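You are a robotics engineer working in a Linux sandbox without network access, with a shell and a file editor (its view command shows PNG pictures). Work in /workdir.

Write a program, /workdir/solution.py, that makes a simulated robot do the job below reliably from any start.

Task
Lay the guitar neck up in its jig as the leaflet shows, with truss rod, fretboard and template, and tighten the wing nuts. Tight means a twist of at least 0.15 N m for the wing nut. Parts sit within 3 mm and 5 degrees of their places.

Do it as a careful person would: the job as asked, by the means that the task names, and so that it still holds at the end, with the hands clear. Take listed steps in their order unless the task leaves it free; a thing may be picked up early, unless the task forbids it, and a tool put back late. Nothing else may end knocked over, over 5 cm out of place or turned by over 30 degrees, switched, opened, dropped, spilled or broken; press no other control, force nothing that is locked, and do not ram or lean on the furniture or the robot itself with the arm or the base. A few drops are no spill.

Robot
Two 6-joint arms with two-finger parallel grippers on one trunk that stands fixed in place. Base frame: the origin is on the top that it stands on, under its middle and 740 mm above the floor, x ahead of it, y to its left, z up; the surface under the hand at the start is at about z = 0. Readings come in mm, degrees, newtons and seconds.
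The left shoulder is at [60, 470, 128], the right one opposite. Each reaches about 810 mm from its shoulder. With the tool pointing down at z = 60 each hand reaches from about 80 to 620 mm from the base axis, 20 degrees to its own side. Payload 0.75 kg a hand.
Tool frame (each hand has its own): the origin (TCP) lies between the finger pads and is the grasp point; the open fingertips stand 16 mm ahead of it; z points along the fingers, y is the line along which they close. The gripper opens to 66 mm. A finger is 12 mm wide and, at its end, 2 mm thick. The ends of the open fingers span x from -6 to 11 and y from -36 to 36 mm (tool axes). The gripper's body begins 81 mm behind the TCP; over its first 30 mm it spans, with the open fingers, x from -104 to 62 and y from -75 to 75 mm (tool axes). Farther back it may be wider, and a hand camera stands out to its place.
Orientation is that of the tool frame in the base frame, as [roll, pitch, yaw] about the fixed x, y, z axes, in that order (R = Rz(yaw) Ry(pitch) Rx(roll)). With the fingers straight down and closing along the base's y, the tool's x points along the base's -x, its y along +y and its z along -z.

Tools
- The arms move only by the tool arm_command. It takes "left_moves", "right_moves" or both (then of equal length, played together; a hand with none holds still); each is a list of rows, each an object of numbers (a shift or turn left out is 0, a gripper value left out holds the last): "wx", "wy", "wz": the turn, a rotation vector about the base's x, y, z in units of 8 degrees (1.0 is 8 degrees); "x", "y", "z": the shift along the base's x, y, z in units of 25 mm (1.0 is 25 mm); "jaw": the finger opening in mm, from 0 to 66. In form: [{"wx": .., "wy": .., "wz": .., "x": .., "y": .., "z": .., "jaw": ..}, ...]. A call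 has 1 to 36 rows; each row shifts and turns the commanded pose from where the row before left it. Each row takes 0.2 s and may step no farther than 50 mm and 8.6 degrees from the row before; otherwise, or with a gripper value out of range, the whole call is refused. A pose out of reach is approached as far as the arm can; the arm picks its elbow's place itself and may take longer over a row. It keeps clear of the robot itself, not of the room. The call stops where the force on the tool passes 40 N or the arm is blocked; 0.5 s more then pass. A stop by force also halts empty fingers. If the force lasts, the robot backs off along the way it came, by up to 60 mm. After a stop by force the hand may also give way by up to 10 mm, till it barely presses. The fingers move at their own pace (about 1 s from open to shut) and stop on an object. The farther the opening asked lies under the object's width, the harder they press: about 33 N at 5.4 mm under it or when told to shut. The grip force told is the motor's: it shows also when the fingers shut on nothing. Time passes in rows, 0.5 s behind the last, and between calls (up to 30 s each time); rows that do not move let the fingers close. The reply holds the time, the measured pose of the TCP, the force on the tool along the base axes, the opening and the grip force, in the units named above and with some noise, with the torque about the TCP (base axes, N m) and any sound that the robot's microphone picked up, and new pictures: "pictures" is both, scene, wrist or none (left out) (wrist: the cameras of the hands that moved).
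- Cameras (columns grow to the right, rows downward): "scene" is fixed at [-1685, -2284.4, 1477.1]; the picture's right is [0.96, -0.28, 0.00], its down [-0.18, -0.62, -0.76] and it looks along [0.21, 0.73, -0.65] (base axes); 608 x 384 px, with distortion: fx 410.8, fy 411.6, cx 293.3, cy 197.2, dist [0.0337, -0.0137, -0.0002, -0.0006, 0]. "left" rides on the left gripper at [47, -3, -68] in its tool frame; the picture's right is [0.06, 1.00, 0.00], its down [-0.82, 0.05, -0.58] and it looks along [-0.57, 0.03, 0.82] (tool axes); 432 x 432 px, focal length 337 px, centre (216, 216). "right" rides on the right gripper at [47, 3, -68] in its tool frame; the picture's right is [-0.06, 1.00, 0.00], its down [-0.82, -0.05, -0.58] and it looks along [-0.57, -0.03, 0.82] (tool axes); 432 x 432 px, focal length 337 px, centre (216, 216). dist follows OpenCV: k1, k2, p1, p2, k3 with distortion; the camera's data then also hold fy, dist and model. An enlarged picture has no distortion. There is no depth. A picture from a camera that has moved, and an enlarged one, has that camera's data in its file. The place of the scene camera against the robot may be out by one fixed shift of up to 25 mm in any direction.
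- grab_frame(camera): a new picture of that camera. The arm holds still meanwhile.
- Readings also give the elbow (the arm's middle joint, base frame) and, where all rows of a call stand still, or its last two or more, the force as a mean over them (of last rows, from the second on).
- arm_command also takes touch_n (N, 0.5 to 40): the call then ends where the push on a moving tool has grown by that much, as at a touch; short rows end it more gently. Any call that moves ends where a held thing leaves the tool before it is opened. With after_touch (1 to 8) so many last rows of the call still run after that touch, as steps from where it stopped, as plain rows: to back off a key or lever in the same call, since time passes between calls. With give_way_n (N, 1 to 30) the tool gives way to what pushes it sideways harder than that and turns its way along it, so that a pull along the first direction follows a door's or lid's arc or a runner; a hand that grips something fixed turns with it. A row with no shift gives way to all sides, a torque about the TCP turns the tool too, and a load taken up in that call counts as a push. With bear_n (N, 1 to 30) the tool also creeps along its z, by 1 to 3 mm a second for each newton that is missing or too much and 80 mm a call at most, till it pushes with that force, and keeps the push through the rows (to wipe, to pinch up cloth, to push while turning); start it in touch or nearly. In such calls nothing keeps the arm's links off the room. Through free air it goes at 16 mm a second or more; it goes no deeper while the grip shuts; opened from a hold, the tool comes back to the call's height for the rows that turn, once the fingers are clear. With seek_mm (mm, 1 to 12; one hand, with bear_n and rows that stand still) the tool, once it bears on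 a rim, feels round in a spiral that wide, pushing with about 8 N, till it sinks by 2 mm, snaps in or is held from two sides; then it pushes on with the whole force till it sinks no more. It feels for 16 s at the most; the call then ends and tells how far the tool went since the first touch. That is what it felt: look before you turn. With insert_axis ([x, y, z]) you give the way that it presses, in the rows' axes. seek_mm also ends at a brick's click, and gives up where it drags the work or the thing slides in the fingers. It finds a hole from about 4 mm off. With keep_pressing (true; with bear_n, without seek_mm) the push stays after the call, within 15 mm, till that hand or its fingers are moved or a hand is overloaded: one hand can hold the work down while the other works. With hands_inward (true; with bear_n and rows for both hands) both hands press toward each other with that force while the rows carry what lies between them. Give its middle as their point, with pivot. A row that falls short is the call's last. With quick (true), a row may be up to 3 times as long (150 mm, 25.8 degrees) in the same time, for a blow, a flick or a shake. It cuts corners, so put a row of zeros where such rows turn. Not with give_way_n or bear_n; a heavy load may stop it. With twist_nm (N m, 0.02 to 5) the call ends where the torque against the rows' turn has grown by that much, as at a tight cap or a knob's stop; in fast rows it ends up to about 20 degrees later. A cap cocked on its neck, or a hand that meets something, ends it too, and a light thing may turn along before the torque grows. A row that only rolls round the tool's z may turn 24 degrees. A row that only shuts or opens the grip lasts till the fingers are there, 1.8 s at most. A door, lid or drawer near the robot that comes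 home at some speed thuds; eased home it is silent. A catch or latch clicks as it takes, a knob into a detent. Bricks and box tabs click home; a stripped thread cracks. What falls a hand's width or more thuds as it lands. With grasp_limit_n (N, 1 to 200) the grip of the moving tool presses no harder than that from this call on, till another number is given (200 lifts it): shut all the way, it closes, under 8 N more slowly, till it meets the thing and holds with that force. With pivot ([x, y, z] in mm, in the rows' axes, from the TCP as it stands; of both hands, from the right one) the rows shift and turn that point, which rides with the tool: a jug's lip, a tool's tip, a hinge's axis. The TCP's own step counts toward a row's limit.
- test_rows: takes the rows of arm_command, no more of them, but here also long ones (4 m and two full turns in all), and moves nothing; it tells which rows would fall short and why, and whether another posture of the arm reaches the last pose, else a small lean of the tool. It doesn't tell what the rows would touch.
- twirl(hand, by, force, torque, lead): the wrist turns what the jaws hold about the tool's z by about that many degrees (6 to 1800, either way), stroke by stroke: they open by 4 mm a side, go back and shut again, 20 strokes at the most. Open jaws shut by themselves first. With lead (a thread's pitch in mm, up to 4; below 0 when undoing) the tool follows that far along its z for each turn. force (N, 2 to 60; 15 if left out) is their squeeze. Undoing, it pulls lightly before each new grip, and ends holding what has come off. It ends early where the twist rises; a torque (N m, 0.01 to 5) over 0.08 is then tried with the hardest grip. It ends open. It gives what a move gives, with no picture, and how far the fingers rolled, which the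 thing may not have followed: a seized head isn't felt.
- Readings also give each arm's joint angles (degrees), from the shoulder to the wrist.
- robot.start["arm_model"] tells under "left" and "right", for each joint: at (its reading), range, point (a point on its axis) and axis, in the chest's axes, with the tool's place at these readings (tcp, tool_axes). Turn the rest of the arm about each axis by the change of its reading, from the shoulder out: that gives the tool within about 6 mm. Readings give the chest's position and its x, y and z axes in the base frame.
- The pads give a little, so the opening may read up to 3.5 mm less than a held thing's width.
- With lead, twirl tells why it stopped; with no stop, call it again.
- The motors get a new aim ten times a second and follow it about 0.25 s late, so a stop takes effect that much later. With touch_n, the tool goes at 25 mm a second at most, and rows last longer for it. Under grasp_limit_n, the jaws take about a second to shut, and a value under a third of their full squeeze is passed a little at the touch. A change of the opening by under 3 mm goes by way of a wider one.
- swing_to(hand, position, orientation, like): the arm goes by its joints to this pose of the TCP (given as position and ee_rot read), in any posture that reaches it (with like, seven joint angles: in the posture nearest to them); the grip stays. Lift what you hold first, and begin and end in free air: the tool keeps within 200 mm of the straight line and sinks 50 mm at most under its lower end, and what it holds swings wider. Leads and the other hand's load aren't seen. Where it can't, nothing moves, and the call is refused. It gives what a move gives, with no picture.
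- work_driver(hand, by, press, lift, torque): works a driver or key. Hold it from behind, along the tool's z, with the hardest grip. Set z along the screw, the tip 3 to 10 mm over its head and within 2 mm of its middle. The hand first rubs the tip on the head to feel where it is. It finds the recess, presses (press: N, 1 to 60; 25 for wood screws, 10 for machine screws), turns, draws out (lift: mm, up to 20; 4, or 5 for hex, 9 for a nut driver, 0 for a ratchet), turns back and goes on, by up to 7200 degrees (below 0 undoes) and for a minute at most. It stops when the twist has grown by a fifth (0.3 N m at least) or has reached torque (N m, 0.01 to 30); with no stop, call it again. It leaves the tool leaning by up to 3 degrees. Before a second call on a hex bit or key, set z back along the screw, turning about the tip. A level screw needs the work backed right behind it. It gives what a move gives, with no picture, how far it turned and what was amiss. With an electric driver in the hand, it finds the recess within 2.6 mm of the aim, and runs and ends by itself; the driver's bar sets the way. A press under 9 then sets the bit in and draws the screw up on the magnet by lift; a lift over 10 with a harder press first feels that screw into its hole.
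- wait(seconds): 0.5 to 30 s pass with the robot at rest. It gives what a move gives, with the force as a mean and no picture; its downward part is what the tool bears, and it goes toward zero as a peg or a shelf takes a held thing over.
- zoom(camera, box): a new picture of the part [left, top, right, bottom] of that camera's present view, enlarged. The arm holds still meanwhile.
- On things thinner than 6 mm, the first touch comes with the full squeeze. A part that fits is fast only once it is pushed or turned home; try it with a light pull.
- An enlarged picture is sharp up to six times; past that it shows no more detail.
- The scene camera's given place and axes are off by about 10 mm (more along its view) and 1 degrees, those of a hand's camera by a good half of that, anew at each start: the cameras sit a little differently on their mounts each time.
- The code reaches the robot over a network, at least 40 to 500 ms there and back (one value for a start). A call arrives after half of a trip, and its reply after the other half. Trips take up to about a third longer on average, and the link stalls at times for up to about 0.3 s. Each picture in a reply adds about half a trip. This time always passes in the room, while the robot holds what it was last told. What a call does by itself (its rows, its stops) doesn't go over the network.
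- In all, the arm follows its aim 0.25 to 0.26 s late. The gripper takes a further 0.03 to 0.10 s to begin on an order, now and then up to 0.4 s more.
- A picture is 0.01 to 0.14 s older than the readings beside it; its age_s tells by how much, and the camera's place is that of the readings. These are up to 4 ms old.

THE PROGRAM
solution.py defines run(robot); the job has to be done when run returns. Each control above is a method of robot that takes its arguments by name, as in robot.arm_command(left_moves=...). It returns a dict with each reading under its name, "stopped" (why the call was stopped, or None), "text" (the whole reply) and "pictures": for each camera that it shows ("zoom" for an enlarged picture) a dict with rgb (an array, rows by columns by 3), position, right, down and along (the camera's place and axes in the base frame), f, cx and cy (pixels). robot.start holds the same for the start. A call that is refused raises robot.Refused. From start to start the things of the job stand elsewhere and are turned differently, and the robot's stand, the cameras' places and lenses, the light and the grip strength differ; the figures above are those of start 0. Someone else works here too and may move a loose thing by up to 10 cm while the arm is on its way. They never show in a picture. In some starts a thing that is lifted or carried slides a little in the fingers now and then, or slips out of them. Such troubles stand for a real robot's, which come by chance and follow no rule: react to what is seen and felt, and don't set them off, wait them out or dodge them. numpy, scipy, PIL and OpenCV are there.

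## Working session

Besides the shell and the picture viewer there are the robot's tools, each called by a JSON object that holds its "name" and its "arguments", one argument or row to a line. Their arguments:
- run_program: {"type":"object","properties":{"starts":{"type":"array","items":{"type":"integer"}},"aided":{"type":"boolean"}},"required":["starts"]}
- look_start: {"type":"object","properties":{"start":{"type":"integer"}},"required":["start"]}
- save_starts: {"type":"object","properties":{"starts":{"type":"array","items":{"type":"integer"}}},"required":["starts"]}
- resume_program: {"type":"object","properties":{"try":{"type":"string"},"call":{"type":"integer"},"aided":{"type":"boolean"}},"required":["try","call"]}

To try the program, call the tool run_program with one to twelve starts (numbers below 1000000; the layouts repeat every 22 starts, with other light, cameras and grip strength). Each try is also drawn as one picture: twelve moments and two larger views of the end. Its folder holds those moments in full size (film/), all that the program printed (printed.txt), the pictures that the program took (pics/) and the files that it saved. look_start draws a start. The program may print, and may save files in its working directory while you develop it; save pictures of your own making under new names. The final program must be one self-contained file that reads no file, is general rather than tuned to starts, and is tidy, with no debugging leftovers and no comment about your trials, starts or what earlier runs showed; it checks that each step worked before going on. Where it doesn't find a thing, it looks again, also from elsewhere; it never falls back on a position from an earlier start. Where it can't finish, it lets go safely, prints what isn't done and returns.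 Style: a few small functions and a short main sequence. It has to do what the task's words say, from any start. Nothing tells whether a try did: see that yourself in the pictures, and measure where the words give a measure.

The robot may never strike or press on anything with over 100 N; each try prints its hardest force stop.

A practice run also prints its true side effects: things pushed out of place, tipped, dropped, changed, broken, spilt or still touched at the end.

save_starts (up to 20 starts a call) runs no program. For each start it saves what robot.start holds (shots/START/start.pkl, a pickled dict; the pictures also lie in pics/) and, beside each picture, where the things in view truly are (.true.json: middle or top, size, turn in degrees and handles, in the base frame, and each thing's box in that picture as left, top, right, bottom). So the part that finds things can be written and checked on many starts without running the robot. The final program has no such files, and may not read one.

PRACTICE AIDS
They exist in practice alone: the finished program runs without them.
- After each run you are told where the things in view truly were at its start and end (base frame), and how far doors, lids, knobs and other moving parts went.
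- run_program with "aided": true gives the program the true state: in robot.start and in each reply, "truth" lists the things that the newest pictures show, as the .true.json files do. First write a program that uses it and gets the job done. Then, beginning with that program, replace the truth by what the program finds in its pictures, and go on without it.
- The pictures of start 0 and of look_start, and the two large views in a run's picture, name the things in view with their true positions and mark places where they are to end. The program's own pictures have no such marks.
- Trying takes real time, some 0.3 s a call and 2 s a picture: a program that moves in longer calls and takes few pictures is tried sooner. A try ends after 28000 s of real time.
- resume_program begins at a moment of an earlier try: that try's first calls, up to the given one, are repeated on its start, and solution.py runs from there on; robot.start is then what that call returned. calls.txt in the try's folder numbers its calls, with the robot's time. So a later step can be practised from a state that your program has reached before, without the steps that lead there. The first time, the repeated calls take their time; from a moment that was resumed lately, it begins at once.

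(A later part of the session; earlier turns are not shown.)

{"name": "run_program", "arguments": {
  "starts": [0,3,8,19],
  "aided": true
}}

```text
start 0: the program ran to its end; ended at 1271 s after 702 calls; force stops 0; side effects: none; picture: runs/019_start0/film.png
truly, at the start (base frame, mm): routed neck blank middle [237.0, 136.0, 13.0], turned -89.0 degrees; truss rod middle [473.0, 351.0, 17.0], turned -90.0 degrees; locating pin middle [358.0, -274.0, 22.0], turned 111.0 degrees; locating pin middle [399.0, -258.0, 22.0], turned 111.0 degrees; drilled fretboard middle [536.0, 351.0, 15.0], turned -90.0 degrees; peghead template middle [486.0, -149.0, 15.0], turned -90.0 degrees; clamp bar middle [626.0, -204.0, 8.0], turned 58.0 degrees; clamp bar middle [515.0, 47.0, 8.0], turned -86.0 degrees; pin block middle [378.0, -266.0, 9.0], turned -69.0 degrees; template rest middle [487.0, -148.0, 6.0], turned -90.0 degrees; fretboard rest middle [511.0, 351.0, 6.0], turned -90.0 degrees; leaflet middle [695.0, 136.0, 133.0], turned -91.0 degrees
truly, at the end (base frame, mm): routed neck blank middle [368.0, 162.0, 31.0], turned -90.0 degrees; drilled fretboard middle [369.0, 255.0, 43.0], turned -90.0 degrees; peghead template middle [367.0, -69.0, 37.0], turned -90.0 degrees; clamp bar middle [367.0, 169.0, 55.0], turned -90.0 degrees; clamp bar middle [368.0, 369.0, 54.0], turned -90.0 degrees; wing nut middle [414.0, 370.0, 71.0], turned 127.0 degrees; wing nut middle [322.0, 170.0, 70.0], turned -31.0 degrees; pin block middle [378.0, -266.0, 9.0], turned -69.0 degrees; string pack middle [318.0, -610.0, 9.0], turned -93.0 degrees; fretboard rest middle [511.0, 351.0, 6.0], turned -90.0 degrees; upper cross brace middle [368.0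, 705.0, 8.0], turned 0.0 degrees; template rest middle [487.0, -148.0, 6.0], turned -90.0 degrees; leaflet middle [507.0, -720.0, 133.0], turned -90.0 degrees; lower cross brace middle [368.0, 755.0, 8.0], turned 0.0 degrees
pped in row 4 (left hand): the torque grew by the amount asked; the commanded pose is now the measured one
[688 1241s] TURN nut 3 0.2 True z -0.3 tool [408.   371.18  81.42] give [0. 0. 0. 0. 0. 0.] F [-2.8, 1.3, -1.4] M [-0.07, -0.1, -0.27] w 12.5 roll 14.5
[689 1243s] jaw 54 tool [408.3  371.08  81.42] give [ 0.3 -0.1  0.  -0.   0.   0.6] F [0.8, -0.3, -0.2] M [-0.02, -0.06, 0.03] w 53.8
[690 1243s] look left jig:0.59 board:1.00 bar 0:0.06
[690 1243s] sweep 0.39 [0 0] 16
[690 1243s]    nut True jig (-205.1,46.0,61.3 yaw 79.19 tilt 0.02)
[690 1243s]     TRUE nut 3 [414.0, 370.0, 71.0] yaw 171.0 tilt 0 z [62.0, 80.0] est (408.8,370.8,61.5 yaw -10.83 tilt 0.07)
[690 1243s] ON STUD nut 3 True z -0.3 TRUE bar 0 [368.0, 369.0, 54.0] yaw -90.0 tilt 0 z [46.0, 62.0] est (362.9,370.0,45.4 yaw 89.93 tilt 0.06)
[691 1245s] jaw 54 tool [408.38 371.41  81.63] give [ 0.3 -0.1  0.  -0.   0.   0.6] F [-0.2, -0.4, 0.0] M [-0.05, -0.09, 0.04] w 53.8
[692 1246s] lift 20.0 tool [412.5  370.53 107.11] give [-2.31 -1.44 -7.94  0.13  1.09  0.21] F [0.6, 0.3, -3.5] M [0.0, -0.08, -0.06] w 53.8
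[695 1250s] settle left [ 0.15  0.15 -0.18 -0.15 -0.27  0.17] lag [-0.21  0.34  0.03 -0.26  0.23 -0.27]
[696 1262s] NOTE arm_command stopped in row 36 (left hand): the torque grew by the amount asked; the commanded pose is now the measured one stopped in row 36 (left hand): the torque grew by the amount asked; the commanded pose is now the measured one
[696 1262s] TURN nut 3 0.3 True z -0.5 tool [408.6  370.79  82.41] give [0. 0. 0. 0. 0. 0.] F [-0.5, 0.1, -1.4] M [-0.02, -0.07, 0.01] w 12.5 roll 65.9
[697 1263s] jaw 54 tool [407.8  371.19  82.44] give [-0.8   0.4  -0.01  0.07  0.21 -0.01] F [-2.3, 1.3, -0.8] M [0.0, -0.04, 0.01] w 54.2
[698 1263s] look left jig:0.60 board:1.00 bar 0:0.74
[698 1263s] sweep 0.43 [2 0] 24
[698 1263s]    nut True jig (-205.1,46.2,61.0 yaw 35.95 tilt 0.05)
[698 1263s]     TRUE nut 3 [414.0, 370.0, 71.0] yaw 127.0 tilt 0 z [62.0, 80.0] est (409.0,370.8,61.3 yaw -54.07 tilt 0.07)
[698 1263s] ON STUD nut 3 True z -0.6 TRUE bar 0 [368.0, 369.0, 54.0] yaw -90.0 tilt 0 z [46.0, 62.0] est (363.0,369.9,45.4 yaw 89.92 tilt 0.06)
[699 1265s] jaw 54 tool [407.98 371.38  82.86] give [-0.6   0.3   0.09 -0.03  0.2  -0.01] F [-0.3, 0.6, 0.3] M [0.02, 0.11, 0.01] w 54.2
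[700 1267s] lift 45.0 tool [411.14 371.45 133.6 ] give [-2.31 -0.77 -7.82  0.22  1.23  0.15] F [-0.1, -0.2, -2.7] M [-0.01, -0.07, 0.07] w 54.2
[701 1269s] CHECKPOINT TIGHT nut 3 cpu 147
[701 1269s] ALL DONE

start 3: the program ran to its end; ended at 1474 s after 746 calls; force stops 0; side effects: none; picture: runs/019_start3/film.png
truly, at the start (base frame, mm): routed neck blank middle [174.0, -31.0, 13.0], turned -95.0 degrees; truss rod middle [474.0, 230.0, 17.0], turned -93.0 degrees; drilled fretboard middle [537.0, 226.0, 15.0], turned -93.0 degrees; peghead template middle [554.0, -281.0, 15.0], turned -76.0 degrees; clamp bar middle [510.0, -55.0, 8.0], turned -93.0 degrees; clamp bar middle [514.0, -125.0, 8.0], turned 78.0 degrees; pin block middle [320.0, -359.0, 9.0], turned -87.0 degrees; fretboard rest middle [512.0, 227.0, 6.0], turned -93.0 degrees; leaflet middle [692.0, 72.0, 133.0], turned -90.0 degrees
truly, at the end (base frame, mm): routed neck blank middle [368.0, 62.0, 31.0], turned -90.0 degrees; drilled fretboard middle [368.0, 156.0, 43.0], turned -90.0 degrees; peghead template middle [366.0, -168.0, 37.0], turned -90.0 degrees; clamp bar middle [368.0, 270.0, 54.0], turned -89.0 degrees; clamp bar middle [367.0, 69.0, 55.0], turned 90.0 degrees; wing nut middle [322.0, 70.0, 70.0], turned -43.0 degrees; wing nut middle [414.0, 270.0, 71.0], turned -75.0 degrees; pin block middle [322.0, -358.0, 9.0], turned -87.0 degrees; upper cross brace middle [368.0, 605.0, 8.0], turned 0.0 degrees; lower cross brace middle [368.0, 655.0, 8.0], turned 0.0 degrees; fretboard rest middle [512.0, 227.0, 6.0], turned -93.0 degrees; template rest middle [555.0, -280.0, 6.0], turned -76.0 degrees; string pack middle [318.0, -710.0, 9.0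], turned -93.0 degrees
que grew by the amount asked; the commanded pose is now the measured one
[732 1441s] TURN nut 1 0.2 True z -0.0 tool [410.15 270.87  82.3 ] give [0. 0. 0. 0. 0. 0.] F [-0.3, 0.4, -0.5] M [-0.01, -0.04, -0.28] w 12.3 roll 24.3
[733 1443s] jaw 54 tool [410.35 270.67  82.29] give [ 0.2  -0.2   0.   -0.09 -0.05  1.1 ] F [-1.3, 0.2, 0.5] M [-0.01, -0.07, 0.01] w 53.8
[734 1443s] look left jig:0.34 board:0.48 bar 1:0.66
[734 1443s] sweep 0.46 [ 0 -1] 20
[734 1443s]    nut True jig (-205.0,46.0,61.2 yaw -122.09 tilt 0.02)
[734 1443s]     TRUE nut 1 [414.0, 270.0, 71.0] yaw -32.0 tilt 0 z [62.0, 80.0] est (410.5,270.4,61.4 yaw 148.03 tilt 0.06)
[734 1443s] ON STUD nut 1 True z -0.4 TRUE bar 1 [368.0, 270.0, 54.0] yaw -89.0 tilt 0 z [46.0, 62.0] est (364.7,270.2,45.4 yaw 90.62 tilt 0.04)
[735 1446s] jaw 54 tool [410.37 271.04  82.42] give [ 0.3  -0.2   0.   -0.09 -0.05  1.1 ] F [-0.5, 0.0, -0.4] M [-0.01, -0.07, 0.01] w 53.8
[736 1447s] lift 20.0 tool [414.55 268.89 108.04] give [-2.08 -1.47 -8.73  0.5   1.1   0.72] F [0.0, 0.3, -3.6] M [-0.08, -0.05, -0.06] w 53.8
[739 1452s] settle left [ 0.82 -1.14  0.57  0.26  0.05  0.04] lag [-0.43  0.18  0.32  0.02 -0.14 -0.57]
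[740 1464s] NOTE arm_command stopped in row 36 (left hand): the torque grew by the amount asked; the commanded pose is now the measured one stopped in row 36 (left hand): the torque grew by the amount asked; the commanded pose is now the measured one
[740 1464s] TURN nut 1 0.3 True z -0.6 tool [410.53 273.29  80.72] give [0. 0. 0. 0. 0. 0.] F [0.4, 0.6, -2.4] M [-0.07, -0.06, -0.11] w 12.4 roll 68.5
[741 1466s] jaw 54 tool [410.02 273.49  80.72] give [-0.5   0.2  -0.    0.01  0.1   0.2 ] F [-0.3, -0.3, -0.5] M [0.0, -0.08, 0.01] w 53.7
[742 1466s] look left jig:0.39 neck:0.79 board:0.90 bar 1:0.88
[742 1466s] sweep 0.49 [0 1] 20
[742 1466s]    nut True jig (-205.0,46.0,61.3 yaw -165.99 tilt 0.02)
[742 1466s]     TRUE nut 1 [414.0, 270.0, 71.0] yaw -75.0 tilt 0 z [62.0, 80.0] est (410.5,270.4,61.5 yaw 104.13 tilt 0.06)
[742 1466s] ON STUD nut 1 True z -0.3 TRUE bar 1 [368.0, 270.0, 54.0] yaw -89.0 tilt 0 z [46.0, 62.0] est (364.7,270.2,45.4 yaw 90.63 tilt 0.05)
[743 1468s] jaw 54 tool [410.24 273.99  81.1 ] give [-0.5   0.2   0.1   0.01  0.1   0.2 ] F [-0.8, -0.6, 0.0] M [0.01, -0.09, 0.01] w 53.7
[744 1471s] lift 45.0 tool [413.1  272.55 131.47] give [-2.53 -1.18 -9.05  0.63  1.25  0.07] F [-0.2, -0.4, -2.7] M [-0.04, -0.07, -0.03] w 53.7
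[745 1472s] CHECKPOINT TIGHT nut 1 cpu 138
[745 1472s] ALL DONE

start 8: the program ran to its end; ended at 1124 s after 598 calls; force stops 0; side effects: none; picture: runs/019_start8/film.png
truly, at the start (base frame, mm): routed neck blank middle [171.0, -18.0, 13.0], turned 94.0 degrees; truss rod middle [461.0, 125.0, 17.0], turned -88.0 degrees; drilled fretboard middle [524.0, 127.0, 15.0], turned -88.0 degrees; peghead template middle [568.0, -348.0, 15.0], turned -106.0 degrees; clamp bar middle [508.0, -162.0, 8.0], turned -93.0 degrees; clamp bar middle [513.0, -215.0, 8.0], turned -90.0 degrees; fretboard rest middle [499.0, 126.0, 6.0], turned -88.0 degrees; leaflet middle [697.0, -8.0, 133.0], turned -91.0 degrees; pin block middle [334.0, -463.0, 9.0], turned -80.0 degrees
truly, at the end (base frame, mm): routed neck blank middle [368.0, -38.0, 31.0], turned -90.0 degrees; drilled fretboard middle [368.0, 56.0, 43.0], turned -90.0 degrees; peghead template middle [366.0, -268.0, 37.0], turned -90.0 degrees; clamp bar middle [367.0, -29.0, 54.0], turned -90.0 degrees; wing nut middle [229.0, -27.0, 6.0], turned -178.0 degrees; wing nut middle [281.0, 471.0, 9.0], turned 171.0 degrees; pin block middle [333.0, -462.0, 9.0], turned -81.0 degrees; upper cross brace middle [368.0, 505.0, 8.0], turned 0.0 degrees; lower cross brace middle [368.0, 555.0, 8.0], turned 0.0 degrees; straight brace middle [518.0, 520.0, 8.0], turned -90.0 degrees; template rest middle [569.0, -348.0, 6.0], turned -106.0 degrees; fretboard rest middle [499.0, 126.0, 6.0], turned -88.0 degrees
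8,-366,-95 0.64:305,-483,-26
[549 1025s] locate nut 3 (230.0,-30.0,0.0 yaw -158.04 tilt 0.00) 
[549 1025s] RECOVERED nut 3
[549 1025s] plan nut 3 (230.0,-30.0,0.0 yaw -158.04 tilt 0.00) ('right', 14.2, '(-1.0,0.0,16.5 yaw 180.00 tilt 0.00)', '(215.0,0.0,0.0 yaw 0.00 tilt 0.00)')
[551 1044s] look right jig:1.00
[551 1044s] sweep 0.18 [23 -7] -4
[551 1044s]    nut False None (230.0,-30.0,0.0 yaw -158.04 tilt 0.00)
[551 1044s]     TRUE nut 3 [229.0, -27.0, 6.0] yaw -178.0 tilt 120 z [-4.0, 17.0] est (230.0,-30.0,0.0 yaw -158.04 tilt 0.00)
[553 1047s] search 0.64:226,-23,174 0.39:310,-150,-68 0.38:309,30,-54 0.38:310,-125,-61 0.38:309,-104,70 0.35:309,-76,70
[553 1047s] locate MISSING nut 3
[576 1084s] search 0.89:280,474,167 0.84:236,-28,0 0.76:388,-464,-102 0.74:382,-441,-47 0.65:83,528,-40 0.64:240,603,-102
[576 1084s] locate MISSING nut 3
[598 1124s] search 0.90:280,474,-33 0.77:382,-440,-47 0.75:232,-32,160 0.64:611,210,-144 0.64:50,3,-81 0.61:240,600,-33
[598 1124s] locate MISSING nut 3
Traceback (most recent call last):
  File "solution.py", line 1726, in run
    for name, step in STEPS.items(): step(world, arms)
                                     ~~~~^^^^^^^^^^^^^
  File "solution.py", line 1565, in fit_nuts
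    started = [(start_nut(world, arms, nut, seat), nut) for nut, seat in in_turn(world, arms, NUTS, NUT_SEATS)]
                ~~~~~~~~~^^^^^^^^^^^^^^^^^^^^^^^^
  File "solution.py", line 1639, in new
    r = old(*a, **k); after(r, *a, **k); return r
  File "solution.py", line 1498, in start_nut
    arm = present(world, arms, nut, seat)[0]
          ~~~~~~~^^^^^^^^^^^^^^^^^^^^^^^^
  File "solution.py", line 1412, in present
    move_to(world, arms, load, middle_spots(world, load))
    ~~~~~~~^^^^^^^^^^^^^^^^^^^^^^^^^^^^^^^^^^^^^^^^^^^^^^
  File "solution.py", line 1639, in new
    r = old(*a, **k); after(r, *a, **k); return r
  File "solution.py", line 1367, in move_to
    way = fetch(world, arms, part, places)
  File "solution.py", line 1220, in fetch
    recover(world, arms, way.arm, part)
    ~~~~~~~^^^^^^^^^^^^^^^^^^^^^^^^^^^^
  File "solution.py", line 1639, in new
    r = old(*a, **k); after(r, *a, **k); return r
  File "solution.py", line 1228, in recover
    find_again(world, arms, arm, 'block' if world.parent[part] == 'block' else part)
    ~~~~~~~~~~^^^^^^^^^^^^^^^^^^^^^^^^^^^^^^^^^^^^^^^^^^^^^^^^^^^^^^^^^^^^^^^^^^^^^^
  File "solution.py", line 1072, in find_again
    raise Trouble(f'{part} is lost')
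<run_path>.Trouble: nut 3 is lost

start 19: the program ran to its end; ended at 323 s after 155 calls; force stops 1, the hardest at 40 N; side effects: none; picture: runs/019_start19/film.png
truly, at the start (base frame, mm): routed neck blank middle [155.0, -63.0, 13.0], turned -88.0 degrees; truss rod middle [425.0, 133.0, 17.0], turned -92.0 degrees; drilled fretboard middle [488.0, 131.0, 15.0], turned -92.0 degrees; peghead template middle [504.0, -382.0, 15.0], turned -83.0 degrees; clamp bar middle [463.0, -148.0, 8.0], turned -81.0 degrees; clamp bar middle [466.0, -227.0, 8.0], turned -96.0 degrees; fretboard rest middle [463.0, 132.0, 6.0], turned -92.0 degrees; leaflet middle [642.0, -23.0, 133.0], turned -90.0 degrees; pin block middle [295.0, -461.0, 9.0], turned -100.0 degrees
truly, at the end (base frame, mm): routed neck blank middle [319.0, -30.0, 35.0], turned -89.0 degrees; truss rod middle [425.0, 133.0, 17.0], turned -92.0 degrees; locating pin middle [273.0, -457.0, 22.0], turned 80.0 degrees; locating pin middle [317.0, -465.0, 22.0], turned 80.0 degrees; drilled fretboard middle [488.0, 131.0, 15.0], turned -92.0 degrees; peghead template middle [504.0, -382.0, 15.0], turned -83.0 degrees; clamp bar middle [463.0, -148.0, 8.0], turned -81.0 degrees; clamp bar middle [466.0, -227.0, 8.0], turned -96.0 degrees; wing nut middle [198.0, 392.0, 9.0], turned -79.0 degrees; wing nut middle [269.0, 394.0, 9.0], turned 85.0 degrees; wing nut middle [208.0, 323.0, 9.0], turned -166.0 degrees; pin block middle [295.0, -461.0, 9.0], turned -100.0 degrees; upper cross brace middle [318.0, 505.0, 8.0], turned 0.0 degrees; template rest middle [505.0, -381.0, 6.0], turned -83.0 degrees; fretboard rest middle [463.0, 132.0, 6.0], turned -92.0 degrees
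ne stops so far: 1, the hardest at 40 N
[129 280s] NOTE swing_to None stops so far: 1, the hardest at 40 N
[131 283s] NOTE swing_to None stops so far: 1, the hardest at 40 N
[133 285s] NOTE swing_to None stops so far: 1, the hardest at 40 N
[133 285s] search 0.37:312,-44,-90 0.36:312,142,91 0.36:316,-100,-89 0.35:316,-75,-89 0.35:312,-131,-90 0.35:312,-22,-90
[133 285s] locate MISSING neck
[134 294s] NOTE swing_to None stops so far: 1, the hardest at 40 N
[136 295s] NOTE swing_to None stops so far: 1, the hardest at 40 N
[138 298s] NOTE swing_to None stops so far: 1, the hardest at 40 N
[140 302s] NOTE swing_to None stops so far: 1, the hardest at 40 N
[142 304s] NOTE swing_to None stops so far: 1, the hardest at 40 N
[144 308s] NOTE swing_to None stops so far: 1, the hardest at 40 N
[145 310s] NOTE swing_to None stops so far: 1, the hardest at 40 N
[147 311s] NOTE swing_to None stops so far: 1, the hardest at 40 N
[149 314s] NOTE swing_to None stops so far: 1, the hardest at 40 N
[151 318s] NOTE swing_to None stops so far: 1, the hardest at 40 N
[153 321s] NOTE swing_to None stops so far: 1, the hardest at 40 N
[155 323s] NOTE swing_to None stops so far: 1, the hardest at 40 N
[155 323s] search 0.38:323,156,91 0.37:323,177,91 0.37:326,-162,-89 0.37:326,-120,-89 0.36:323,124,91 0.36:326,-82,-89
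[155 323s] locate MISSING neck
Traceback (most recent call last):
  File "solution.py", line 1726, in run
    for name, step in STEPS.items(): step(world, arms)
                                     ~~~~^^^^^^^^^^^^^
  File "solution.py", line 1584, in <lambda>
    'neck': lambda world, arms: fit_in(world, arms, 'neck', NECK_SEAT),
                                ~~~~~~^^^^^^^^^^^^^^^^^^^^^^^^^^^^^^^^
  File "solution.py", line 1639, in new
    r = old(*a, **k); after(r, *a, **k); return r
  File "solution.py", line 1427, in fit_in
    arm, turned = present(world, arms, part, seat)
                  ~~~~~~~^^^^^^^^^^^^^^^^^^^^^^^^^
  File "solution.py", line 1420, in present
    recover(world, arms, way.arm, part)
    ~~~~~~~^^^^^^^^^^^^^^^^^^^^^^^^^^^^
  File "solution.py", line 1639, in new
    r = old(*a, **k); after(r, *a, **k); return r
  File "solution.py", line 1228, in recover
    find_again(world, arms, arm, 'block' if world.parent[part] == 'block' else part)
    ~~~~~~~~~~^^^^^^^^^^^^^^^^^^^^^^^^^^^^^^^^^^^^^^^^^^^^^^^^^^^^^^^^^^^^^^^^^^^^^^
  File "solution.py", line 1072, in find_again
    raise Trouble(f'{part} is lost')
<run_path>.Trouble: neck is lost
```

View /workdir/runs/019_start0/film.png

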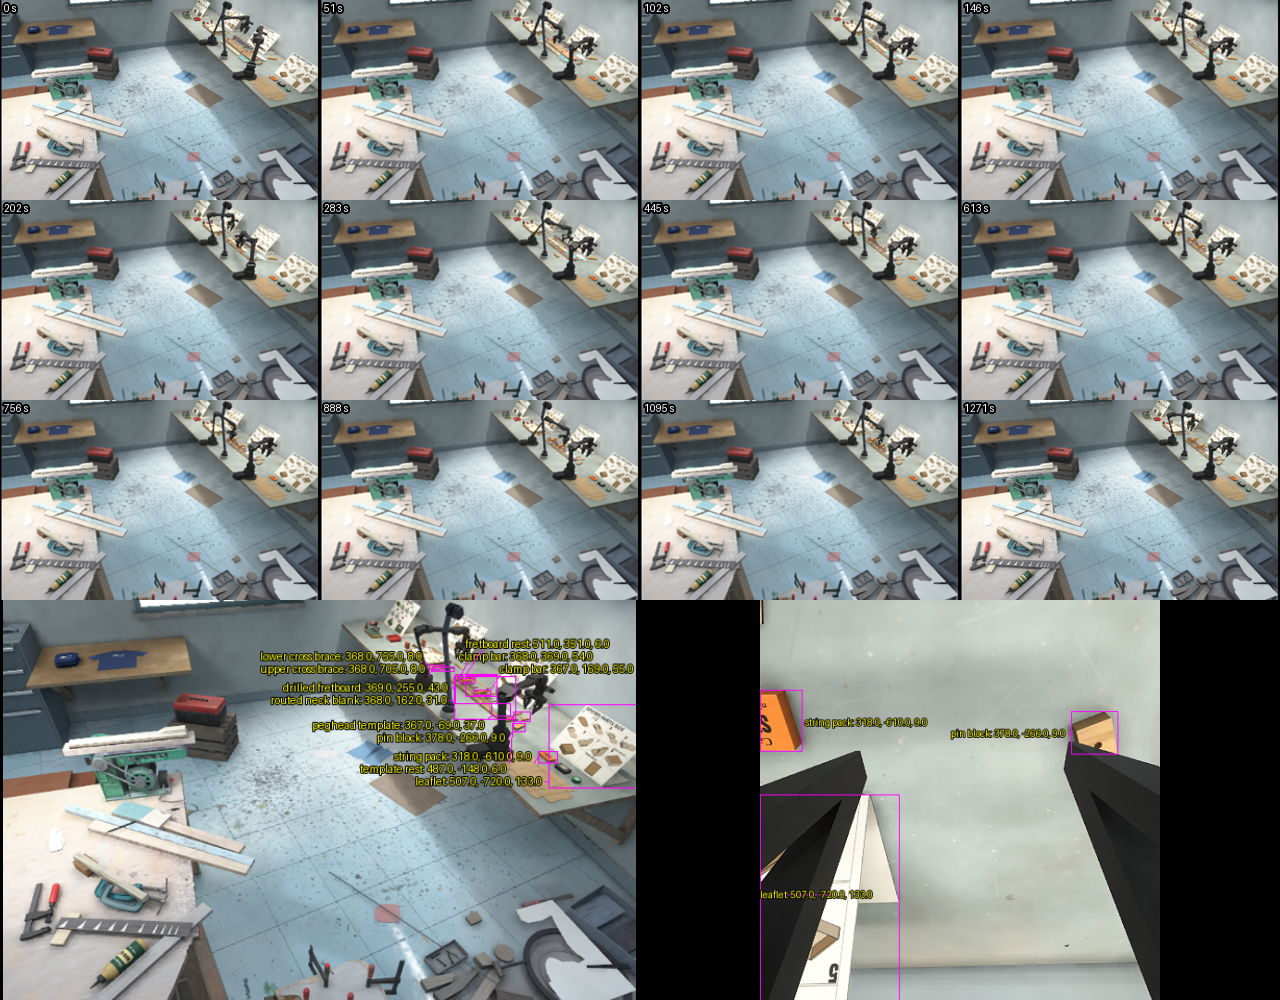

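```bash
cd /workdir; ls runs/019_start0; for s in 0 3; do echo "=== $s"; awk '/CHECKPOINT started/{c++} c>=4' runs/019_start$s/printed.txt | grep "TURN\|ON STUD\|CHECK\|TRUE nut\|NOTE" | sed 's/(left hand): the torque.*//; s/(right hand): the torque.*//; s/give \[[^]]*\]//; s/TRUE bar.*//; s/est (.*//' | cut -c1-170; done
```

```text
calls.txt
cp_113.pkl
cp_133.pkl
cp_158.pkl
cp_182.pkl
cp_204.pkl
cp_22.pkl
cp_231.pkl
cp_258.pkl
cp_291.pkl
cp_321.pkl
cp_349.pkl
cp_403.pkl
cp_457.pkl
cp_480.pkl
cp_51.pkl
cp_523.pkl
cp_544.pkl
cp_600.pkl
cp_631.pkl
cp_653.pkl
cp_678.pkl
cp_701.pkl
film
film.png
looks
nuts
pics
printed.txt
solution.py
start.pkl
survey_22.pkl
=== 0
[600 1069s] CHECKPOINT started nut 2 cpu 134
[603 1073s]     TRUE nut 2 [322.0, 170.0, 72.0] yaw 152.0 tilt 0 z [63.0, 81.0] 
[603 1073s] ON STUD nut 2 True z 1.4 
[607 1083s] TURN nut 2 0.2 False z 1.0 tool [317.04 170.39  82.69]  F [0.8, 0.0, 0.6] M [-0.09, -0.06, 0.03] w 13.3 roll 154.3
[610 1092s] TURN nut 2 0.2 False z 0.5 tool [315.94 170.8   81.93]  F [-1.0, 3.0, 2.9] M [-0.17, 0.01, 0.13] w 13.0 roll 154.1
[613 1100s] TURN nut 2 0.2 False z -0.0 tool [316.17 170.5   81.73]  F [-0.1, 1.2, 1.2] M [0.01, -0.09, 0.24] w 12.7 roll 154.0
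[616 1108s] NOTE arm_command stopped in row 4 
[616 1108s] TURN nut 2 0.2 True z -0.2 tool [316.33 170.9   82.43]  F [-0.9, 1.0, 2.7] M [-0.05, -0.06, -0.33] w 12.6 roll 14.6
[618 1109s]     TRUE nut 2 [322.0, 170.0, 70.0] yaw -40.0 tilt 0 z [61.0, 79.0] 
[618 1109s] ON STUD nut 2 True z -0.9 
[626 1125s] NOTE arm_command stopped in row 16 
[626 1125s] TURN nut 2 0.3 True z -1.0 tool [316.12 170.77  81.79]  F [-0.5, 0.5, -2.0] M [-0.03, -0.13, 0.09] w 12.5 roll 20.3
[628 1127s]     TRUE nut 2 [322.0, 170.0, 70.0] yaw -40.0 tilt 0 z [61.0, 79.0] 
[628 1127s] ON STUD nut 2 True z -1.0 
[631 1132s] CHECKPOINT TIGHT nut 2 cpu 138
[634 1135s]     TRUE nut 1 [414.0, 170.0, 74.0] yaw -83.0 tilt 0 z [65.0, 83.0] 
[634 1135s] ON STUD nut 1 True z 1.7 
[637 1146s] TURN nut 1 0.2 False z 0.9 tool [410.25 170.17  81.31]  F [3.9, -2.2, 0.4] M [0.04, 0.1, 0.14] w 12.2 roll 154.6
[640 1153s] NOTE arm_command stopped in row 3 
[640 1153s] TURN nut 1 0.2 True z 0.9 tool [406.66 171.31  81.37]  F [0.0, -0.8, 4.7] M [0.01, -0.09, -0.3] w 12.8 roll -19.2
[642 1154s]     TRUE nut 1 [414.0, 170.0, 73.0] yaw -8.0 tilt 0 z [64.0, 82.0] 
[642 1154s] ON STUD nut 1 True z 2.5 
[648 1167s] NOTE arm_command stopped in row 16 
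[648 1167s] TURN nut 1 0.3 True z 2.4 tool [408.23 170.95  82.11]  F [2.4, -2.4, 2.5] M [0.03, 0.14, -0.03] w 12.6 roll -1.5
[650 1169s]     TRUE nut 1 [414.0, 170.0, 73.0] yaw -10.0 tilt 0 z [64.0, 82.0] 
[650 1169s] ON STUD nut 1 True z 2.4 
[653 1174s] CHECKPOINT TIGHT nut 1 cpu 141
[656 1177s]     TRUE nut 0 [322.0, 370.0, 72.0] yaw 32.0 tilt 0 z [63.0, 81.0] 
[656 1177s] ON STUD nut 0 True z -0.6 
[659 1185s] TURN nut 0 0.2 False z -1.2 tool [316.03 370.81  82.76]  F [0.0, 1.1, 2.0] M [-0.06, -0.06, 0.06] w 13.4 roll 154.3
[662 1193s] TURN nut 0 0.2 False z -1.7 tool [315.42 370.6   81.67]  F [-1.2, 0.2, 2.1] M [-0.09, -0.01, 0.27] w 12.2 roll 154.2
[665 1200s] NOTE arm_command stopped in row 4 
[665 1200s] TURN nut 0 0.2 True z -1.7 tool [317.03 370.62  81.86]  F [-0.3, -0.2, -0.6] M [0.01, 0.03, -0.3] w 12.7 roll -0.6
[667 1201s]     TRUE nut 0 [322.0, 370.0, 71.0] yaw 1.0 tilt 0 z [62.0, 80.0] 
[667 1201s] ON STUD nut 0 True z -0.2 
[673 1214s] NOTE arm_command stopped in row 14 
[673 1214s] TURN nut 0 0.3 True z -0.2 tool [314.69 371.31  81.56]  F [1.4, -1.0, 1.5] M [0.09, 0.06, 0.13] w 12.7 roll 6.0
[675 1216s]     TRUE nut 0 [322.0, 370.0, 71.0] yaw 0.0 tilt 0 z [62.0, 80.0] 
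[675 1216s] ON STUD nut 0 True z -0.2 
[678 1221s] CHECKPOINT TIGHT nut 0 cpu 144
[681 1224s]     TRUE nut 3 [414.0, 370.0, 72.0] yaw 13.0 tilt 0 z [63.0, 81.0] 
[681 1224s] ON STUD nut 3 True z 0.3 
[685 1234s] TURN nut 3 0.2 False z -0.2 tool [408.68 370.63  82.26]  F [0.3, 0.7, 3.6] M [0.02, 0.17, 0.29] w 12.2 roll 153.9
[688 1241s] NOTE arm_command stopped in row 4 
[688 1241s] TURN nut 3 0.2 True z -0.3 tool [408.   371.18  81.42]  F [-2.8, 1.3, -1.4] M [-0.07, -0.1, -0.27] w 12.5 roll 14.5
[690 1243s]     TRUE nut 3 [414.0, 370.0, 71.0] yaw 171.0 tilt 0 z [62.0, 80.0] 
[690 1243s] ON STUD nut 3 True z -0.3 
[696 1262s] NOTE arm_command stopped in row 36 
[696 1262s] TURN nut 3 0.3 True z -0.5 tool [408.6  370.79  82.41]  F [-0.5, 0.1, -1.4] M [-0.02, -0.07, 0.01] w 12.5 roll 65.9
[698 1263s]     TRUE nut 3 [414.0, 370.0, 71.0] yaw 127.0 tilt 0 z [62.0, 80.0] 
[698 1263s] ON STUD nut 3 True z -0.6 
[701 1269s] CHECKPOINT TIGHT nut 3 cpu 147
=== 3
[630 1220s] CHECKPOINT started nut 2 cpu 122
[633 1224s]     TRUE nut 2 [322.0, 70.0, 72.0] yaw 130.0 tilt 0 z [63.0, 81.0] 
[633 1224s] ON STUD nut 2 True z 0.7 
[636 1232s] TURN nut 2 0.2 False z 0.2 tool [320.4   69.32  79.7 ]  F [1.9, -1.8, -0.1] M [0.03, 0.02, 0.07] w 13.3 roll 154.3
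[639 1241s] TURN nut 2 0.2 False z -0.3 tool [319.3   70.02  82.62]  F [0.2, -1.7, 2.4] M [0.03, -0.01, 0.04] w 13.3 roll 154.0
[642 1251s] TURN nut 2 0.2 False z -0.8 tool [317.5   70.81  80.25]  F [-3.8, 3.5, 0.2] M [-0.13, -0.07, 0.31] w 12.5 roll 154.2
[645 1258s] NOTE arm_command stopped in row 4 
[645 1258s] TURN nut 2 0.2 True z -0.8 tool [317.79  71.81  83.14]  F [-1.0, 2.7, 1.2] M [-0.06, 0.0, -0.28] w 12.6 roll -1.3
[647 1260s]     TRUE nut 2 [322.0, 70.0, 70.0] yaw -42.0 tilt 0 z [61.0, 79.0] 
[647 1260s] ON STUD nut 2 True z -2.0 
[653 1275s] NOTE arm_command stopped in row 16 
[653 1275s] TURN nut 2 0.3 True z -2.1 tool [318.57  70.79  80.14]  F [0.6, -0.9, -0.2] M [-0.03, -0.08, 0.07] w 12.2 roll 12.9
[655 1277s]     TRUE nut 2 [322.0, 70.0, 70.0] yaw -42.0 tilt 0 z [61.0, 79.0] 
[655 1277s] ON STUD nut 2 True z -1.7 
[658 1283s] CHECKPOINT TIGHT nut 2 cpu 126
[661 1286s]     TRUE nut 3 [414.0, 70.0, 74.0] yaw 90.0 tilt 0 z [65.0, 83.0] 
[661 1286s] ON STUD nut 3 True z 2.2 
[665 1297s] NOTE arm_command stopped in row 4 
[665 1297s] TURN nut 3 0.2 True z 2.1 tool [409.42  69.35  82.59]  F [-3.8, 4.6, -4.4] M [0.01, -0.03, -0.33] w 12.5 roll -95.9
[667 1298s]     TRUE nut 3 [414.0, 70.0, 74.0] yaw 66.0 tilt 0 z [65.0, 83.0] 
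[667 1298s] ON STUD nut 3 True z 2.5 
[673 1316s] TURN nut 3 0.3 False z 2.4 tool [411.5   70.51  81.66]  F [1.0, -1.1, 3.0] M [0.05, 0.06, 0.09] w 13.2 roll -42.6
[675 1317s]     TRUE nut 3 [414.0, 70.0, 74.0] yaw 1.0 tilt 0 z [65.0, 83.0] 
[675 1317s] ON STUD nut 3 True z 2.3 
[680 1331s] TURN nut 3 0.2 False z 1.8 tool [412.79  69.82  80.86]  F [0.3, 0.2, 0.5] M [0.12, 0.04, 0.13] w 13.5 roll 154.4
[683 1339s] NOTE arm_command stopped in row 4 
[683 1339s] TURN nut 3 0.2 True z 1.7 tool [411.4   70.02  82.28]  F [-1.0, 1.1, -1.5] M [-0.05, -0.12, -0.17] w 12.7 roll 5.7
[685 1341s]     TRUE nut 3 [414.0, 70.0, 73.0] yaw 152.0 tilt 0 z [64.0, 82.0] 
[685 1341s] ON STUD nut 3 True z 1.7 
[691 1355s] NOTE arm_command stopped in row 16 
[691 1355s] TURN nut 3 0.3 True z 1.6 tool [410.62  70.89  81.75]  F [1.9, -2.0, 1.6] M [0.06, 0.06, -0.01] w 12.5 roll 8.6
[693 1357s]     TRUE nut 3 [414.0, 70.0, 73.0] yaw 150.0 tilt 0 z [64.0, 82.0] 
[693 1357s] ON STUD nut 3 True z 1.6 
[696 1363s] CHECKPOINT TIGHT nut 3 cpu 131
[699 1367s]     TRUE nut 0 [322.0, 270.0, 72.0] yaw 149.0 tilt 0 z [63.0, 81.0] 
[699 1367s] ON STUD nut 0 True z -0.6 
[702 1376s] TURN nut 0 0.2 False z -1.0 tool [318.42 270.12  83.24]  F [-0.3, 1.1, 0.2] M [-0.1, -0.04, 0.06] w 13.0 roll 154.2
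[706 1386s] TURN nut 0 0.2 False z -1.5 tool [317.52 270.22  81.59]  F [1.5, -0.1, 2.3] M [-0.04, -0.04, 0.02] w 12.6 roll 154.7
[709 1394s] NOTE arm_command stopped in row 4 
[709 1394s] TURN nut 0 0.2 True z -1.6 tool [316.42 271.94  81.48]  F [-2.2, 0.8, 0.9] M [-0.06, 0.0, -0.27] w 12.4 roll 7.4
[711 1396s]     TRUE nut 0 [322.0, 270.0, 71.0] yaw 150.0 tilt 0 z [62.0, 80.0] 
[711 1396s] ON STUD nut 0 True z -1.2 
[718 1413s] NOTE arm_command stopped in row 15 
[718 1413s] TURN nut 0 0.3 True z -1.3 tool [318.22 270.26  82.35]  F [0.1, 0.3, 0.5] M [-0.01, 0.03, 0.04] w 12.4 roll 20.3
[720 1415s]     TRUE nut 0 [322.0, 270.0, 71.0] yaw 149.0 tilt 0 z [62.0, 80.0] 
[720 1415s] ON STUD nut 0 True z -0.5 
[723 1421s] CHECKPOINT TIGHT nut 0 cpu 135
[726 1424s]     TRUE nut 1 [414.0, 270.0, 72.0] yaw 174.0 tilt 0 z [63.0, 81.0] 
[726 1424s] ON STUD nut 1 True z 0.6 
[729 1434s] TURN nut 1 0.2 False z 0.1 tool [411.85 270.46  81.35]  F [6.3, -2.5, 0.8] M [-0.04, 0.09, 0.25] w 12.2 roll 154.0
[732 1441s] NOTE arm_command stopped in row 4 
[732 1441s] TURN nut 1 0.2 True z -0.0 tool [410.15 270.87  82.3 ]  F [-0.3, 0.4, -0.5] M [-0.01, -0.04, -0.28] w 12.3 roll 24.3
[734 1443s]     TRUE nut 1 [414.0, 270.0, 71.0] yaw -32.0 tilt 0 z [62.0, 80.0] 
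[734 1443s] ON STUD nut 1 True z -0.4 
[740 1464s] NOTE arm_command stopped in row 36 
[740 1464s] TURN nut 1 0.3 True z -0.6 tool [410.53 273.29  80.72]  F [0.4, 0.6, -2.4] M [-0.07, -0.06, -0.11] w 12.4 roll 68.5
[742 1466s]     TRUE nut 1 [414.0, 270.0, 71.0] yaw -75.0 tilt 0 z [62.0, 80.0] 
[742 1466s] ON STUD nut 1 True z -0.3 
[745 1472s] CHECKPOINT TIGHT nut 1 cpu 138
```

```bash
cd /workdir; cat runs/019_start19/printed.txt | cut -c1-250 | grep -v "relook\|search\|NOTE swing" | sed -n 10,90p
```

```text
[22 30s] plan neck (156.0,-65.1,0.0 yaw -88.98 tilt 0.00) ('right', 51.3, '(25.0,0.0,19.5 yaw 180.00 tilt 0.00)', '(320.5,-39.9,17.8 yaw -90.50 tilt 0.01)')
[24 53s] look right jig:0.48 neck:1.00
[24 53s]     TRUE neck [155.0, -63.0, 13.0] yaw -88.0 tilt 0 z [0.0, 26.0] est (157.1,-61.7,0.0 yaw -89.00 tilt 0.01)
[26 55s] look right jig:1.00 neck:1.00
[26 55s]     TRUE neck [155.0, -63.0, 13.0] yaw -88.0 tilt 0 z [0.0, 26.0] est (157.1,-62.4,0.1 yaw -88.89 tilt 0.02)
[27 58s] settle right [ 0.58  0.17  0.2   0.08 -0.   -0.23] lag [-0.2   0.27  0.09 -0.21  0.18 -0.4 ]
[28 60s] lower 23.2 tool [156.53 -87.42  20.63] give [-0.75  0.22  0.39  0.1   0.1  -0.41] F [1.6, 1.0, 0.9] M [-0.07, 0.0, 0.06] w 65.9
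[28 60s] close in True [-0.04 -0.92  1.06  0.01  0.01 -0.33]
[29 62s] jaw 0 tool [156.42 -87.79  20.05] give [-0.84 -0.17 -0.21 -0.01  0.2  -0.51] F [-0.1, 0.8, 4.0] M [-0.06, -0.18, -0.01] w 51.0
[31 67s] lift 45.0 tool [173.66 -68.06  68.94] give [ -3.1   -7.33 -21.74  -2.75   0.93  -0.19] F [-0.1, 0.3, -9.4] M [0.0, -0.09, -0.01] w 51.2
[31 67s] TAKE neck True
[32 67s] look right jig:1.00 neck in hand moved [-0.15 -0.   -0.08 -0.   -0.03  0.  ]
[32 67s]     TRUE neck [171.0, -52.0, 51.0] yaw -89.0 tilt 1 z [33.0, 68.0] est (172.7,-43.9,47.5 yaw -89.43 tilt 1.44)
[34 72s] look right jig:0.63 rod:1.00 neck in hand moved [-0.16  0.   -0.34  0.   -0.05  0.  ]
[34 72s]     TRUE neck [321.0, -50.0, 51.0] yaw -91.0 tilt 0 z [38.0, 64.0] est (323.6,-41.6,45.8 yaw -91.17 tilt 0.55)
[36 74s] look left jig:0.86 neck:0.05 rod:1.00 board:0.83 neck in hand moved [ 0.1  -0.    0.01 -0.   -0.    0.  ]
[40 82s] settle right [-0.02  1.34  0.53  0.26 -0.21  0.4 ] lag [-1.28 -0.29 -0.21 -1.09  0.32 -1.2 ]
[41 82s] look right jig:1.00 neck in hand moved [-0.  0.  0.  0.  0. -0.]
[41 82s]     TRUE neck [318.0, -50.0, 36.0] yaw -90.0 tilt 1 z [18.0, 54.0] est (320.2,-41.9,31.9 yaw -90.81 tilt 0.36)
[42 82s] look left jig:0.86 neck:0.04 rod:1.00 neck in hand moved [ 0.06 -0.   -0.   -0.   -0.    0.  ]
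[47 92s] settle right [-0.54 -0.36 -1.37 -0.16  0.17  0.  ] lag [-1.41 -0.68 -0.5  -1.15  0.78 -1.05]
[48 94s] lower 9.4 tool [320.32 -64.55  52.15] give [ 0.08  0.37  9.93  0.57 -0.39 -0.21] F [2.0, -7.0, 26.9] M [-0.37, 0.19, 0.47] w 51.2
[49 110s] NOTE arm_command None the right tool went since the first touch: [1.2, -8.8, 0.1]
[49 110s] SOUGHT tool [321.71 -73.53  52.04] give [0. 0. 0. 0. 0. 0.] F [-11.8, -12.3, 6.8] M [0.2, -0.06, 0.33] w 51.2
[49 110s] INSERT neck False [ 8.75  1.06 13.71 -2.59 -0.92 -0.38]
[50 112s] lift 25.0 tool [327.29 -70.98  67.99] give [ -0.26  -1.02 -24.83  -1.98   1.14   0.62] F [-2.3, 1.2, -8.7] M [-0.05, 0.03, 0.46] w 51.3
[51 112s] look right jig:0.80 rod:1.00 neck in hand moved [ 0.44 -0.    0.06 -0.    0.01  0.  ]
[51 112s]     TRUE neck [324.0, -55.0, 52.0] yaw -89.0 tilt 3 z [22.0, 82.0] est (326.3,-46.6,47.1 yaw -90.16 tilt 2.73)
[53 114s] look left jig:0.86 neck:0.03 rod:1.00 board:0.90 neck in hand moved [ 0.05 -0.   -0.   -0.   -0.    0.  ]
[55 117s] settle right [-0.84 -0.25  1.23  0.41 -0.22  0.02] lag [-1.47 -0.16 -1.13 -1.21  1.35 -1.08]
[56 117s] look right jig:1.00 neck in hand moved [ 0.05  0.   -0.    0.   -0.01  0.  ]
[56 117s]     TRUE neck [318.0, -49.0, 36.0] yaw -90.0 tilt 1 z [18.0, 54.0] est (320.8,-40.4,30.8 yaw -90.45 tilt 0.46)
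[57 117s] look left jig:1.00 neck:0.06 rod:1.00 neck in hand moved [ 0.01 -0.   -0.    0.    0.    0.  ]
[62 127s] settle right [ 0.01  0.48  0.02  0.06 -0.11  0.1 ] lag [-1.7  -0.67 -0.33 -1.3   0.74 -0.85]
[63 129s] lower 8.0 tool [319.81 -64.97  50.88] give [-0.19 -0.06  7.84  0.16 -0.15 -0.15] F [1.6, -7.6, 26.0] M [-0.33, 0.21, 0.41] w 51.2
[64 146s] NOTE arm_command None the right tool went since the first touch: [1.7, -1.0, 0.1]
[64 146s] SOUGHT tool [321.51 -66.27  51.16] give [0. 0. 0. 0. 0. 0.] F [0.1, 5.6, 6.5] M [-0.26, -0.17, -0.74] w 51.3
[64 146s] INSERT neck False [ 1.72  0.74 13.02 -2.24 -0.38 -0.07]
[65 148s] lift 25.0 tool [328.74 -69.71  69.59] give [  1.79  -6.89 -22.49  -2.48   1.19   1.22] F [-0.2, 1.2, -8.9] M [0.07, -0.04, -0.08] w 51.2
[66 148s] look right jig:0.70 rod:1.00 neck in hand moved [ 0.14 -0.    0.03 -0.    0.01  0.  ]
[66 148s]     TRUE neck [325.0, -54.0, 55.0] yaw -89.0 tilt 2 z [32.0, 78.0] est (327.2,-45.8,48.7 yaw -89.19 tilt 2.56)
[68 150s] look left jig:0.74 neck:0.05 rod:0.97 board:0.85 neck in hand moved [ 0.03 -0.   -0.   -0.   -0.    0.  ]
[73 158s] settle right [ 2.41  2.24 -1.99  0.22 -0.13 -0.06] lag [-0.6  -1.22 -0.63 -1.3   1.06 -1.51]
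[74 158s] look right jig:1.00 neck in hand moved [ 0.05  0.    0.    0.   -0.    0.  ]
[74 158s]     TRUE neck [315.0, -53.0, 41.0] yaw -89.0 tilt 1 z [27.0, 55.0] est (318.1,-42.6,34.1 yaw -90.48 tilt 0.25)
[75 158s] look left jig:0.89 neck:1.00 rod:1.00 neck in hand moved [11.31 -0.02  0.3  -0.02 -3.99 -0.57]
[80 169s] settle right [-0.62  0.03  0.85  0.02 -0.18  0.32] lag [-1.42 -0.8  -0.   -0.74  1.04 -1.51]
[81 170s] lower 7.1 tool [320.95 -51.93  50.86] give [ 0.43 -0.32  6.22  0.19  0.28 -0.19] F [0.3, -9.6, 24.1] M [0.58, 1.32, 0.86] w 51.3
[82 186s] NOTE arm_command None the right tool went since the first touch: [-3.3, -12.4, 1.7]
[82 186s] SOUGHT tool [317.28 -64.22  52.38] give [0. 0. 0. 0. 0. 0.] F [3.6, 10.9, 3.7] M [-0.13, 0.25, 0.09] w 51.7
[82 186s] INSERT neck False [13.07  0.19 13.22  7.18 -1.05 -1.82]
[83 188s] lift 25.0 tool [323.14 -71.73  72.17] give [  1.27 -11.44 -21.24  -2.91   1.5   -1.13] F [0.2, -0.4, -7.9] M [0.01, -0.08, -0.04] w 51.7
[84 188s] look right jig:0.56 neck:0.78 rod:0.19 neck in hand moved [-0.25  0.43  3.9   0.3  -1.17 -1.49]
[84 188s]     TRUE neck [322.0, -58.0, 59.0] yaw -91.0 tilt 7 z [34.0, 84.0] est (325.6,-62.0,46.2 yaw -91.39 tilt 6.81)
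[86 190s] look left jig:0.70 neck:1.00 rod:0.93 board:0.82 neck in hand moved [-1.19  0.02 -0.16  0.05 -0.04 -0.  ]
[91 198s] settle right [ 0.65 -1.5   3.23  0.26 -0.17 -0.59] lag [-0.76  0.05  0.19 -0.77  0.8  -1.59]
[92 198s] look right jig:1.00 neck:0.99 neck in hand moved [-0.18 -0.03 -0.02 -0.24  0.13  0.6 ]
[92 198s]     TRUE neck [317.0, -37.0, 41.0] yaw -90.0 tilt 1 z [25.0, 57.0] est (319.9,-38.7,28.3 yaw -90.39 tilt 0.49)
[93 198s] look left jig:0.90 neck:1.00 rod:0.95 neck in hand moved [ 0.4  -0.03  0.   -0.01 -0.02  0.05]
[98 208s] settle right [ 3.37 -0.16  0.87  0.16 -0.12 -0.03] lag [-0.29  0.37  0.94 -0.28 -0.04 -0.28]
[99 210s] lower 7.1 tool [316.58 -52.23  54.44] give [-2.17 -0.32  5.72 -0.17  0.16  0.01] F [-3.9, -9.0, 6.7] M [0.31, 0.37, 0.26] w 51.2
[100 221s] NOTE arm_command None the right tool went since the first touch: [-9.2, -1.2, -1.6]
[100 221s] SOUGHT tool [307.65 -53.1   52.79] give [0. 0. 0. 0. 0. 0.] F [-0.3, -0.5, 7.7] M [0.06, 0.37, 0.66] w 51.1
[101 223s] lower 6.0 tool [307.55 -53.08  52.72] give [-0.09  0.01  5.91  0.3  -0.02 -0.1 ] F [-0.2, -1.3, 13.1] M [-0.12, 0.58, 0.55] w 51.1
[102 240s] NOTE arm_command None the right tool went since the first touch: [-3.0, -1.5, -0.1]
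[102 240s] SOUGHT tool [304.43 -54.31  52.89] give [0. 0. 0. 0. 0. 0.] F [-1.2, -7.1, 5.1] M [0.19, 0.44, 0.37] w 51.7
[102 240s] INSERT neck False [  1.18 -13.72  10.43   3.82   2.96  -2.88]
[103 242s] lift 45.0 tool [304.78 -52.01  79.65] give [ -4.14  -0.21 -34.76  -2.99   1.55   0.31] F [5.5, 7.4, -15.1] M [0.05, -0.05, 0.53] w 51.7
[104 242s] look right jig:1.00 neck:0.97 rod:1.00 neck in hand moved [ 0.02  0.35  1.32 -2.45  7.26  0.19]
[104 242s]     TRUE neck [303.0, -37.0, 65.0] yaw -93.0 tilt 6 z [18.0, 113.0] est (306.0,-40.3,53.0 yaw -93.28 tilt 5.53)
[105 245s] NOTE arm_command stopped in row 9 (right hand): the force on the tool passed its limit at 40 N (the readings are from after the stop); the commanded pose is now the measured one stops so far: 1, the hardest at 40 N / stopped in row 9 (righ
[106 246s] NOTE arm_command None stops so far: 1, the hardest at 40 N
[106 246s] jaw 66 tool [281.93 -47.31 134.85] give [ 0.41 -0.2  -0.2  -0.09  0.11  0.21] F [-1.6, -4.0, -2.0] M [0.03, -0.02, -0.07] w 65.7
[107 248s] NOTE arm_command None stops so far: 1, the hardest at 40 N
[107 248s] lift 45.0 tool [284.94 -43.7  188.2 ] give [-0.5   2.95 -7.14 -0.94  0.51  0.42] F [-1.0, -1.0, -2.8] M [0.01, 0.0, -0.08] w 65.7
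[108 250s] NOTE arm_command None stops so far: 1, the hardest at 40 N
[110 251s] locate MISSING neck
[133 285s] locate MISSING neck
[155 323s] locate MISSING neck
Traceback (most recent call last):
  File "solution.py", line 1726, in run
```

```bash
cd /workdir; grep -n "CHECKPOINT\|RECOVER\|False\|SOUGHT\|NOTE" runs/019_start8/printed.txt | cut -c1-200 | grep -v TURN | head -70
```

```text
19:[44 86s] CHECKPOINT survey cpu 28
51:[75 151s] CHECKPOINT neck cpu 34
83:[104 197s] CHECKPOINT rod cpu 40
105:[127 236s] CHECKPOINT SET DOWN block(215.7,-1.7,-0.0 yaw 0.01 tilt 0.00) cpu 43
135:[155 281s] CHECKPOINT pin 0 cpu 48
166:[181 322s] CHECKPOINT pin 1 cpu 54
187:[200 355s] CHECKPOINT SET DOWN block(340.9,-459.7,-0.1 yaw -80.42 tilt 0.00) cpu 57
219:[233 410s] CHECKPOINT board cpu 63
249:[261 454s] CHECKPOINT template cpu 67
273:[283 494s] CHECKPOINT SET DOWN bar 1(214.9,-0.4,-0.0 yaw 59.82 tilt 0.00) cpu 74
307:[315 547s] CHECKPOINT bar 1 cpu 81
342:[348 602s] CHECKPOINT bar 0 cpu 87
416:[409 735s] CHECKPOINT started nut 0 cpu 95
489:[472 877s] CHECKPOINT started nut 2 cpu 102
526:[492 914s] CHECKPOINT SET DOWN nut 3(213.8,-0.3,0.0 yaw -0.08 tilt 0.00) cpu 111
553:[510 953s] NOTE arm_command stopped in row 5 (left hand): the held thing left the tool; the commanded pose is now the measured one stopped in row 5 (left hand): the held thing left the tool; the c
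555:[511 954s] NOTE arm_command stopped in row 1 (left hand): the held thing left the tool; the commanded pose is now the measured one stopped in row 1 (left hand): the held thing left the tool; the c
561:[515 959s]    nut False None (214.4,0.6,0.0 yaw 0.22 tilt 0.00)
565:[517 962s] RECOVERED nut 3
569:[520 973s]    nut False None (231.9,-19.4,0.0 yaw 160.18 tilt 0.00)
573:[522 976s] RECOVERED nut 3
577:[524 985s]    nut False None (226.9,-22.9,0.0 yaw 167.14 tilt 0.00)
583:[549 1025s] RECOVERED nut 3
587:[551 1044s]    nut False None (230.0,-30.0,0.0 yaw -158.04 tilt 0.00)
```

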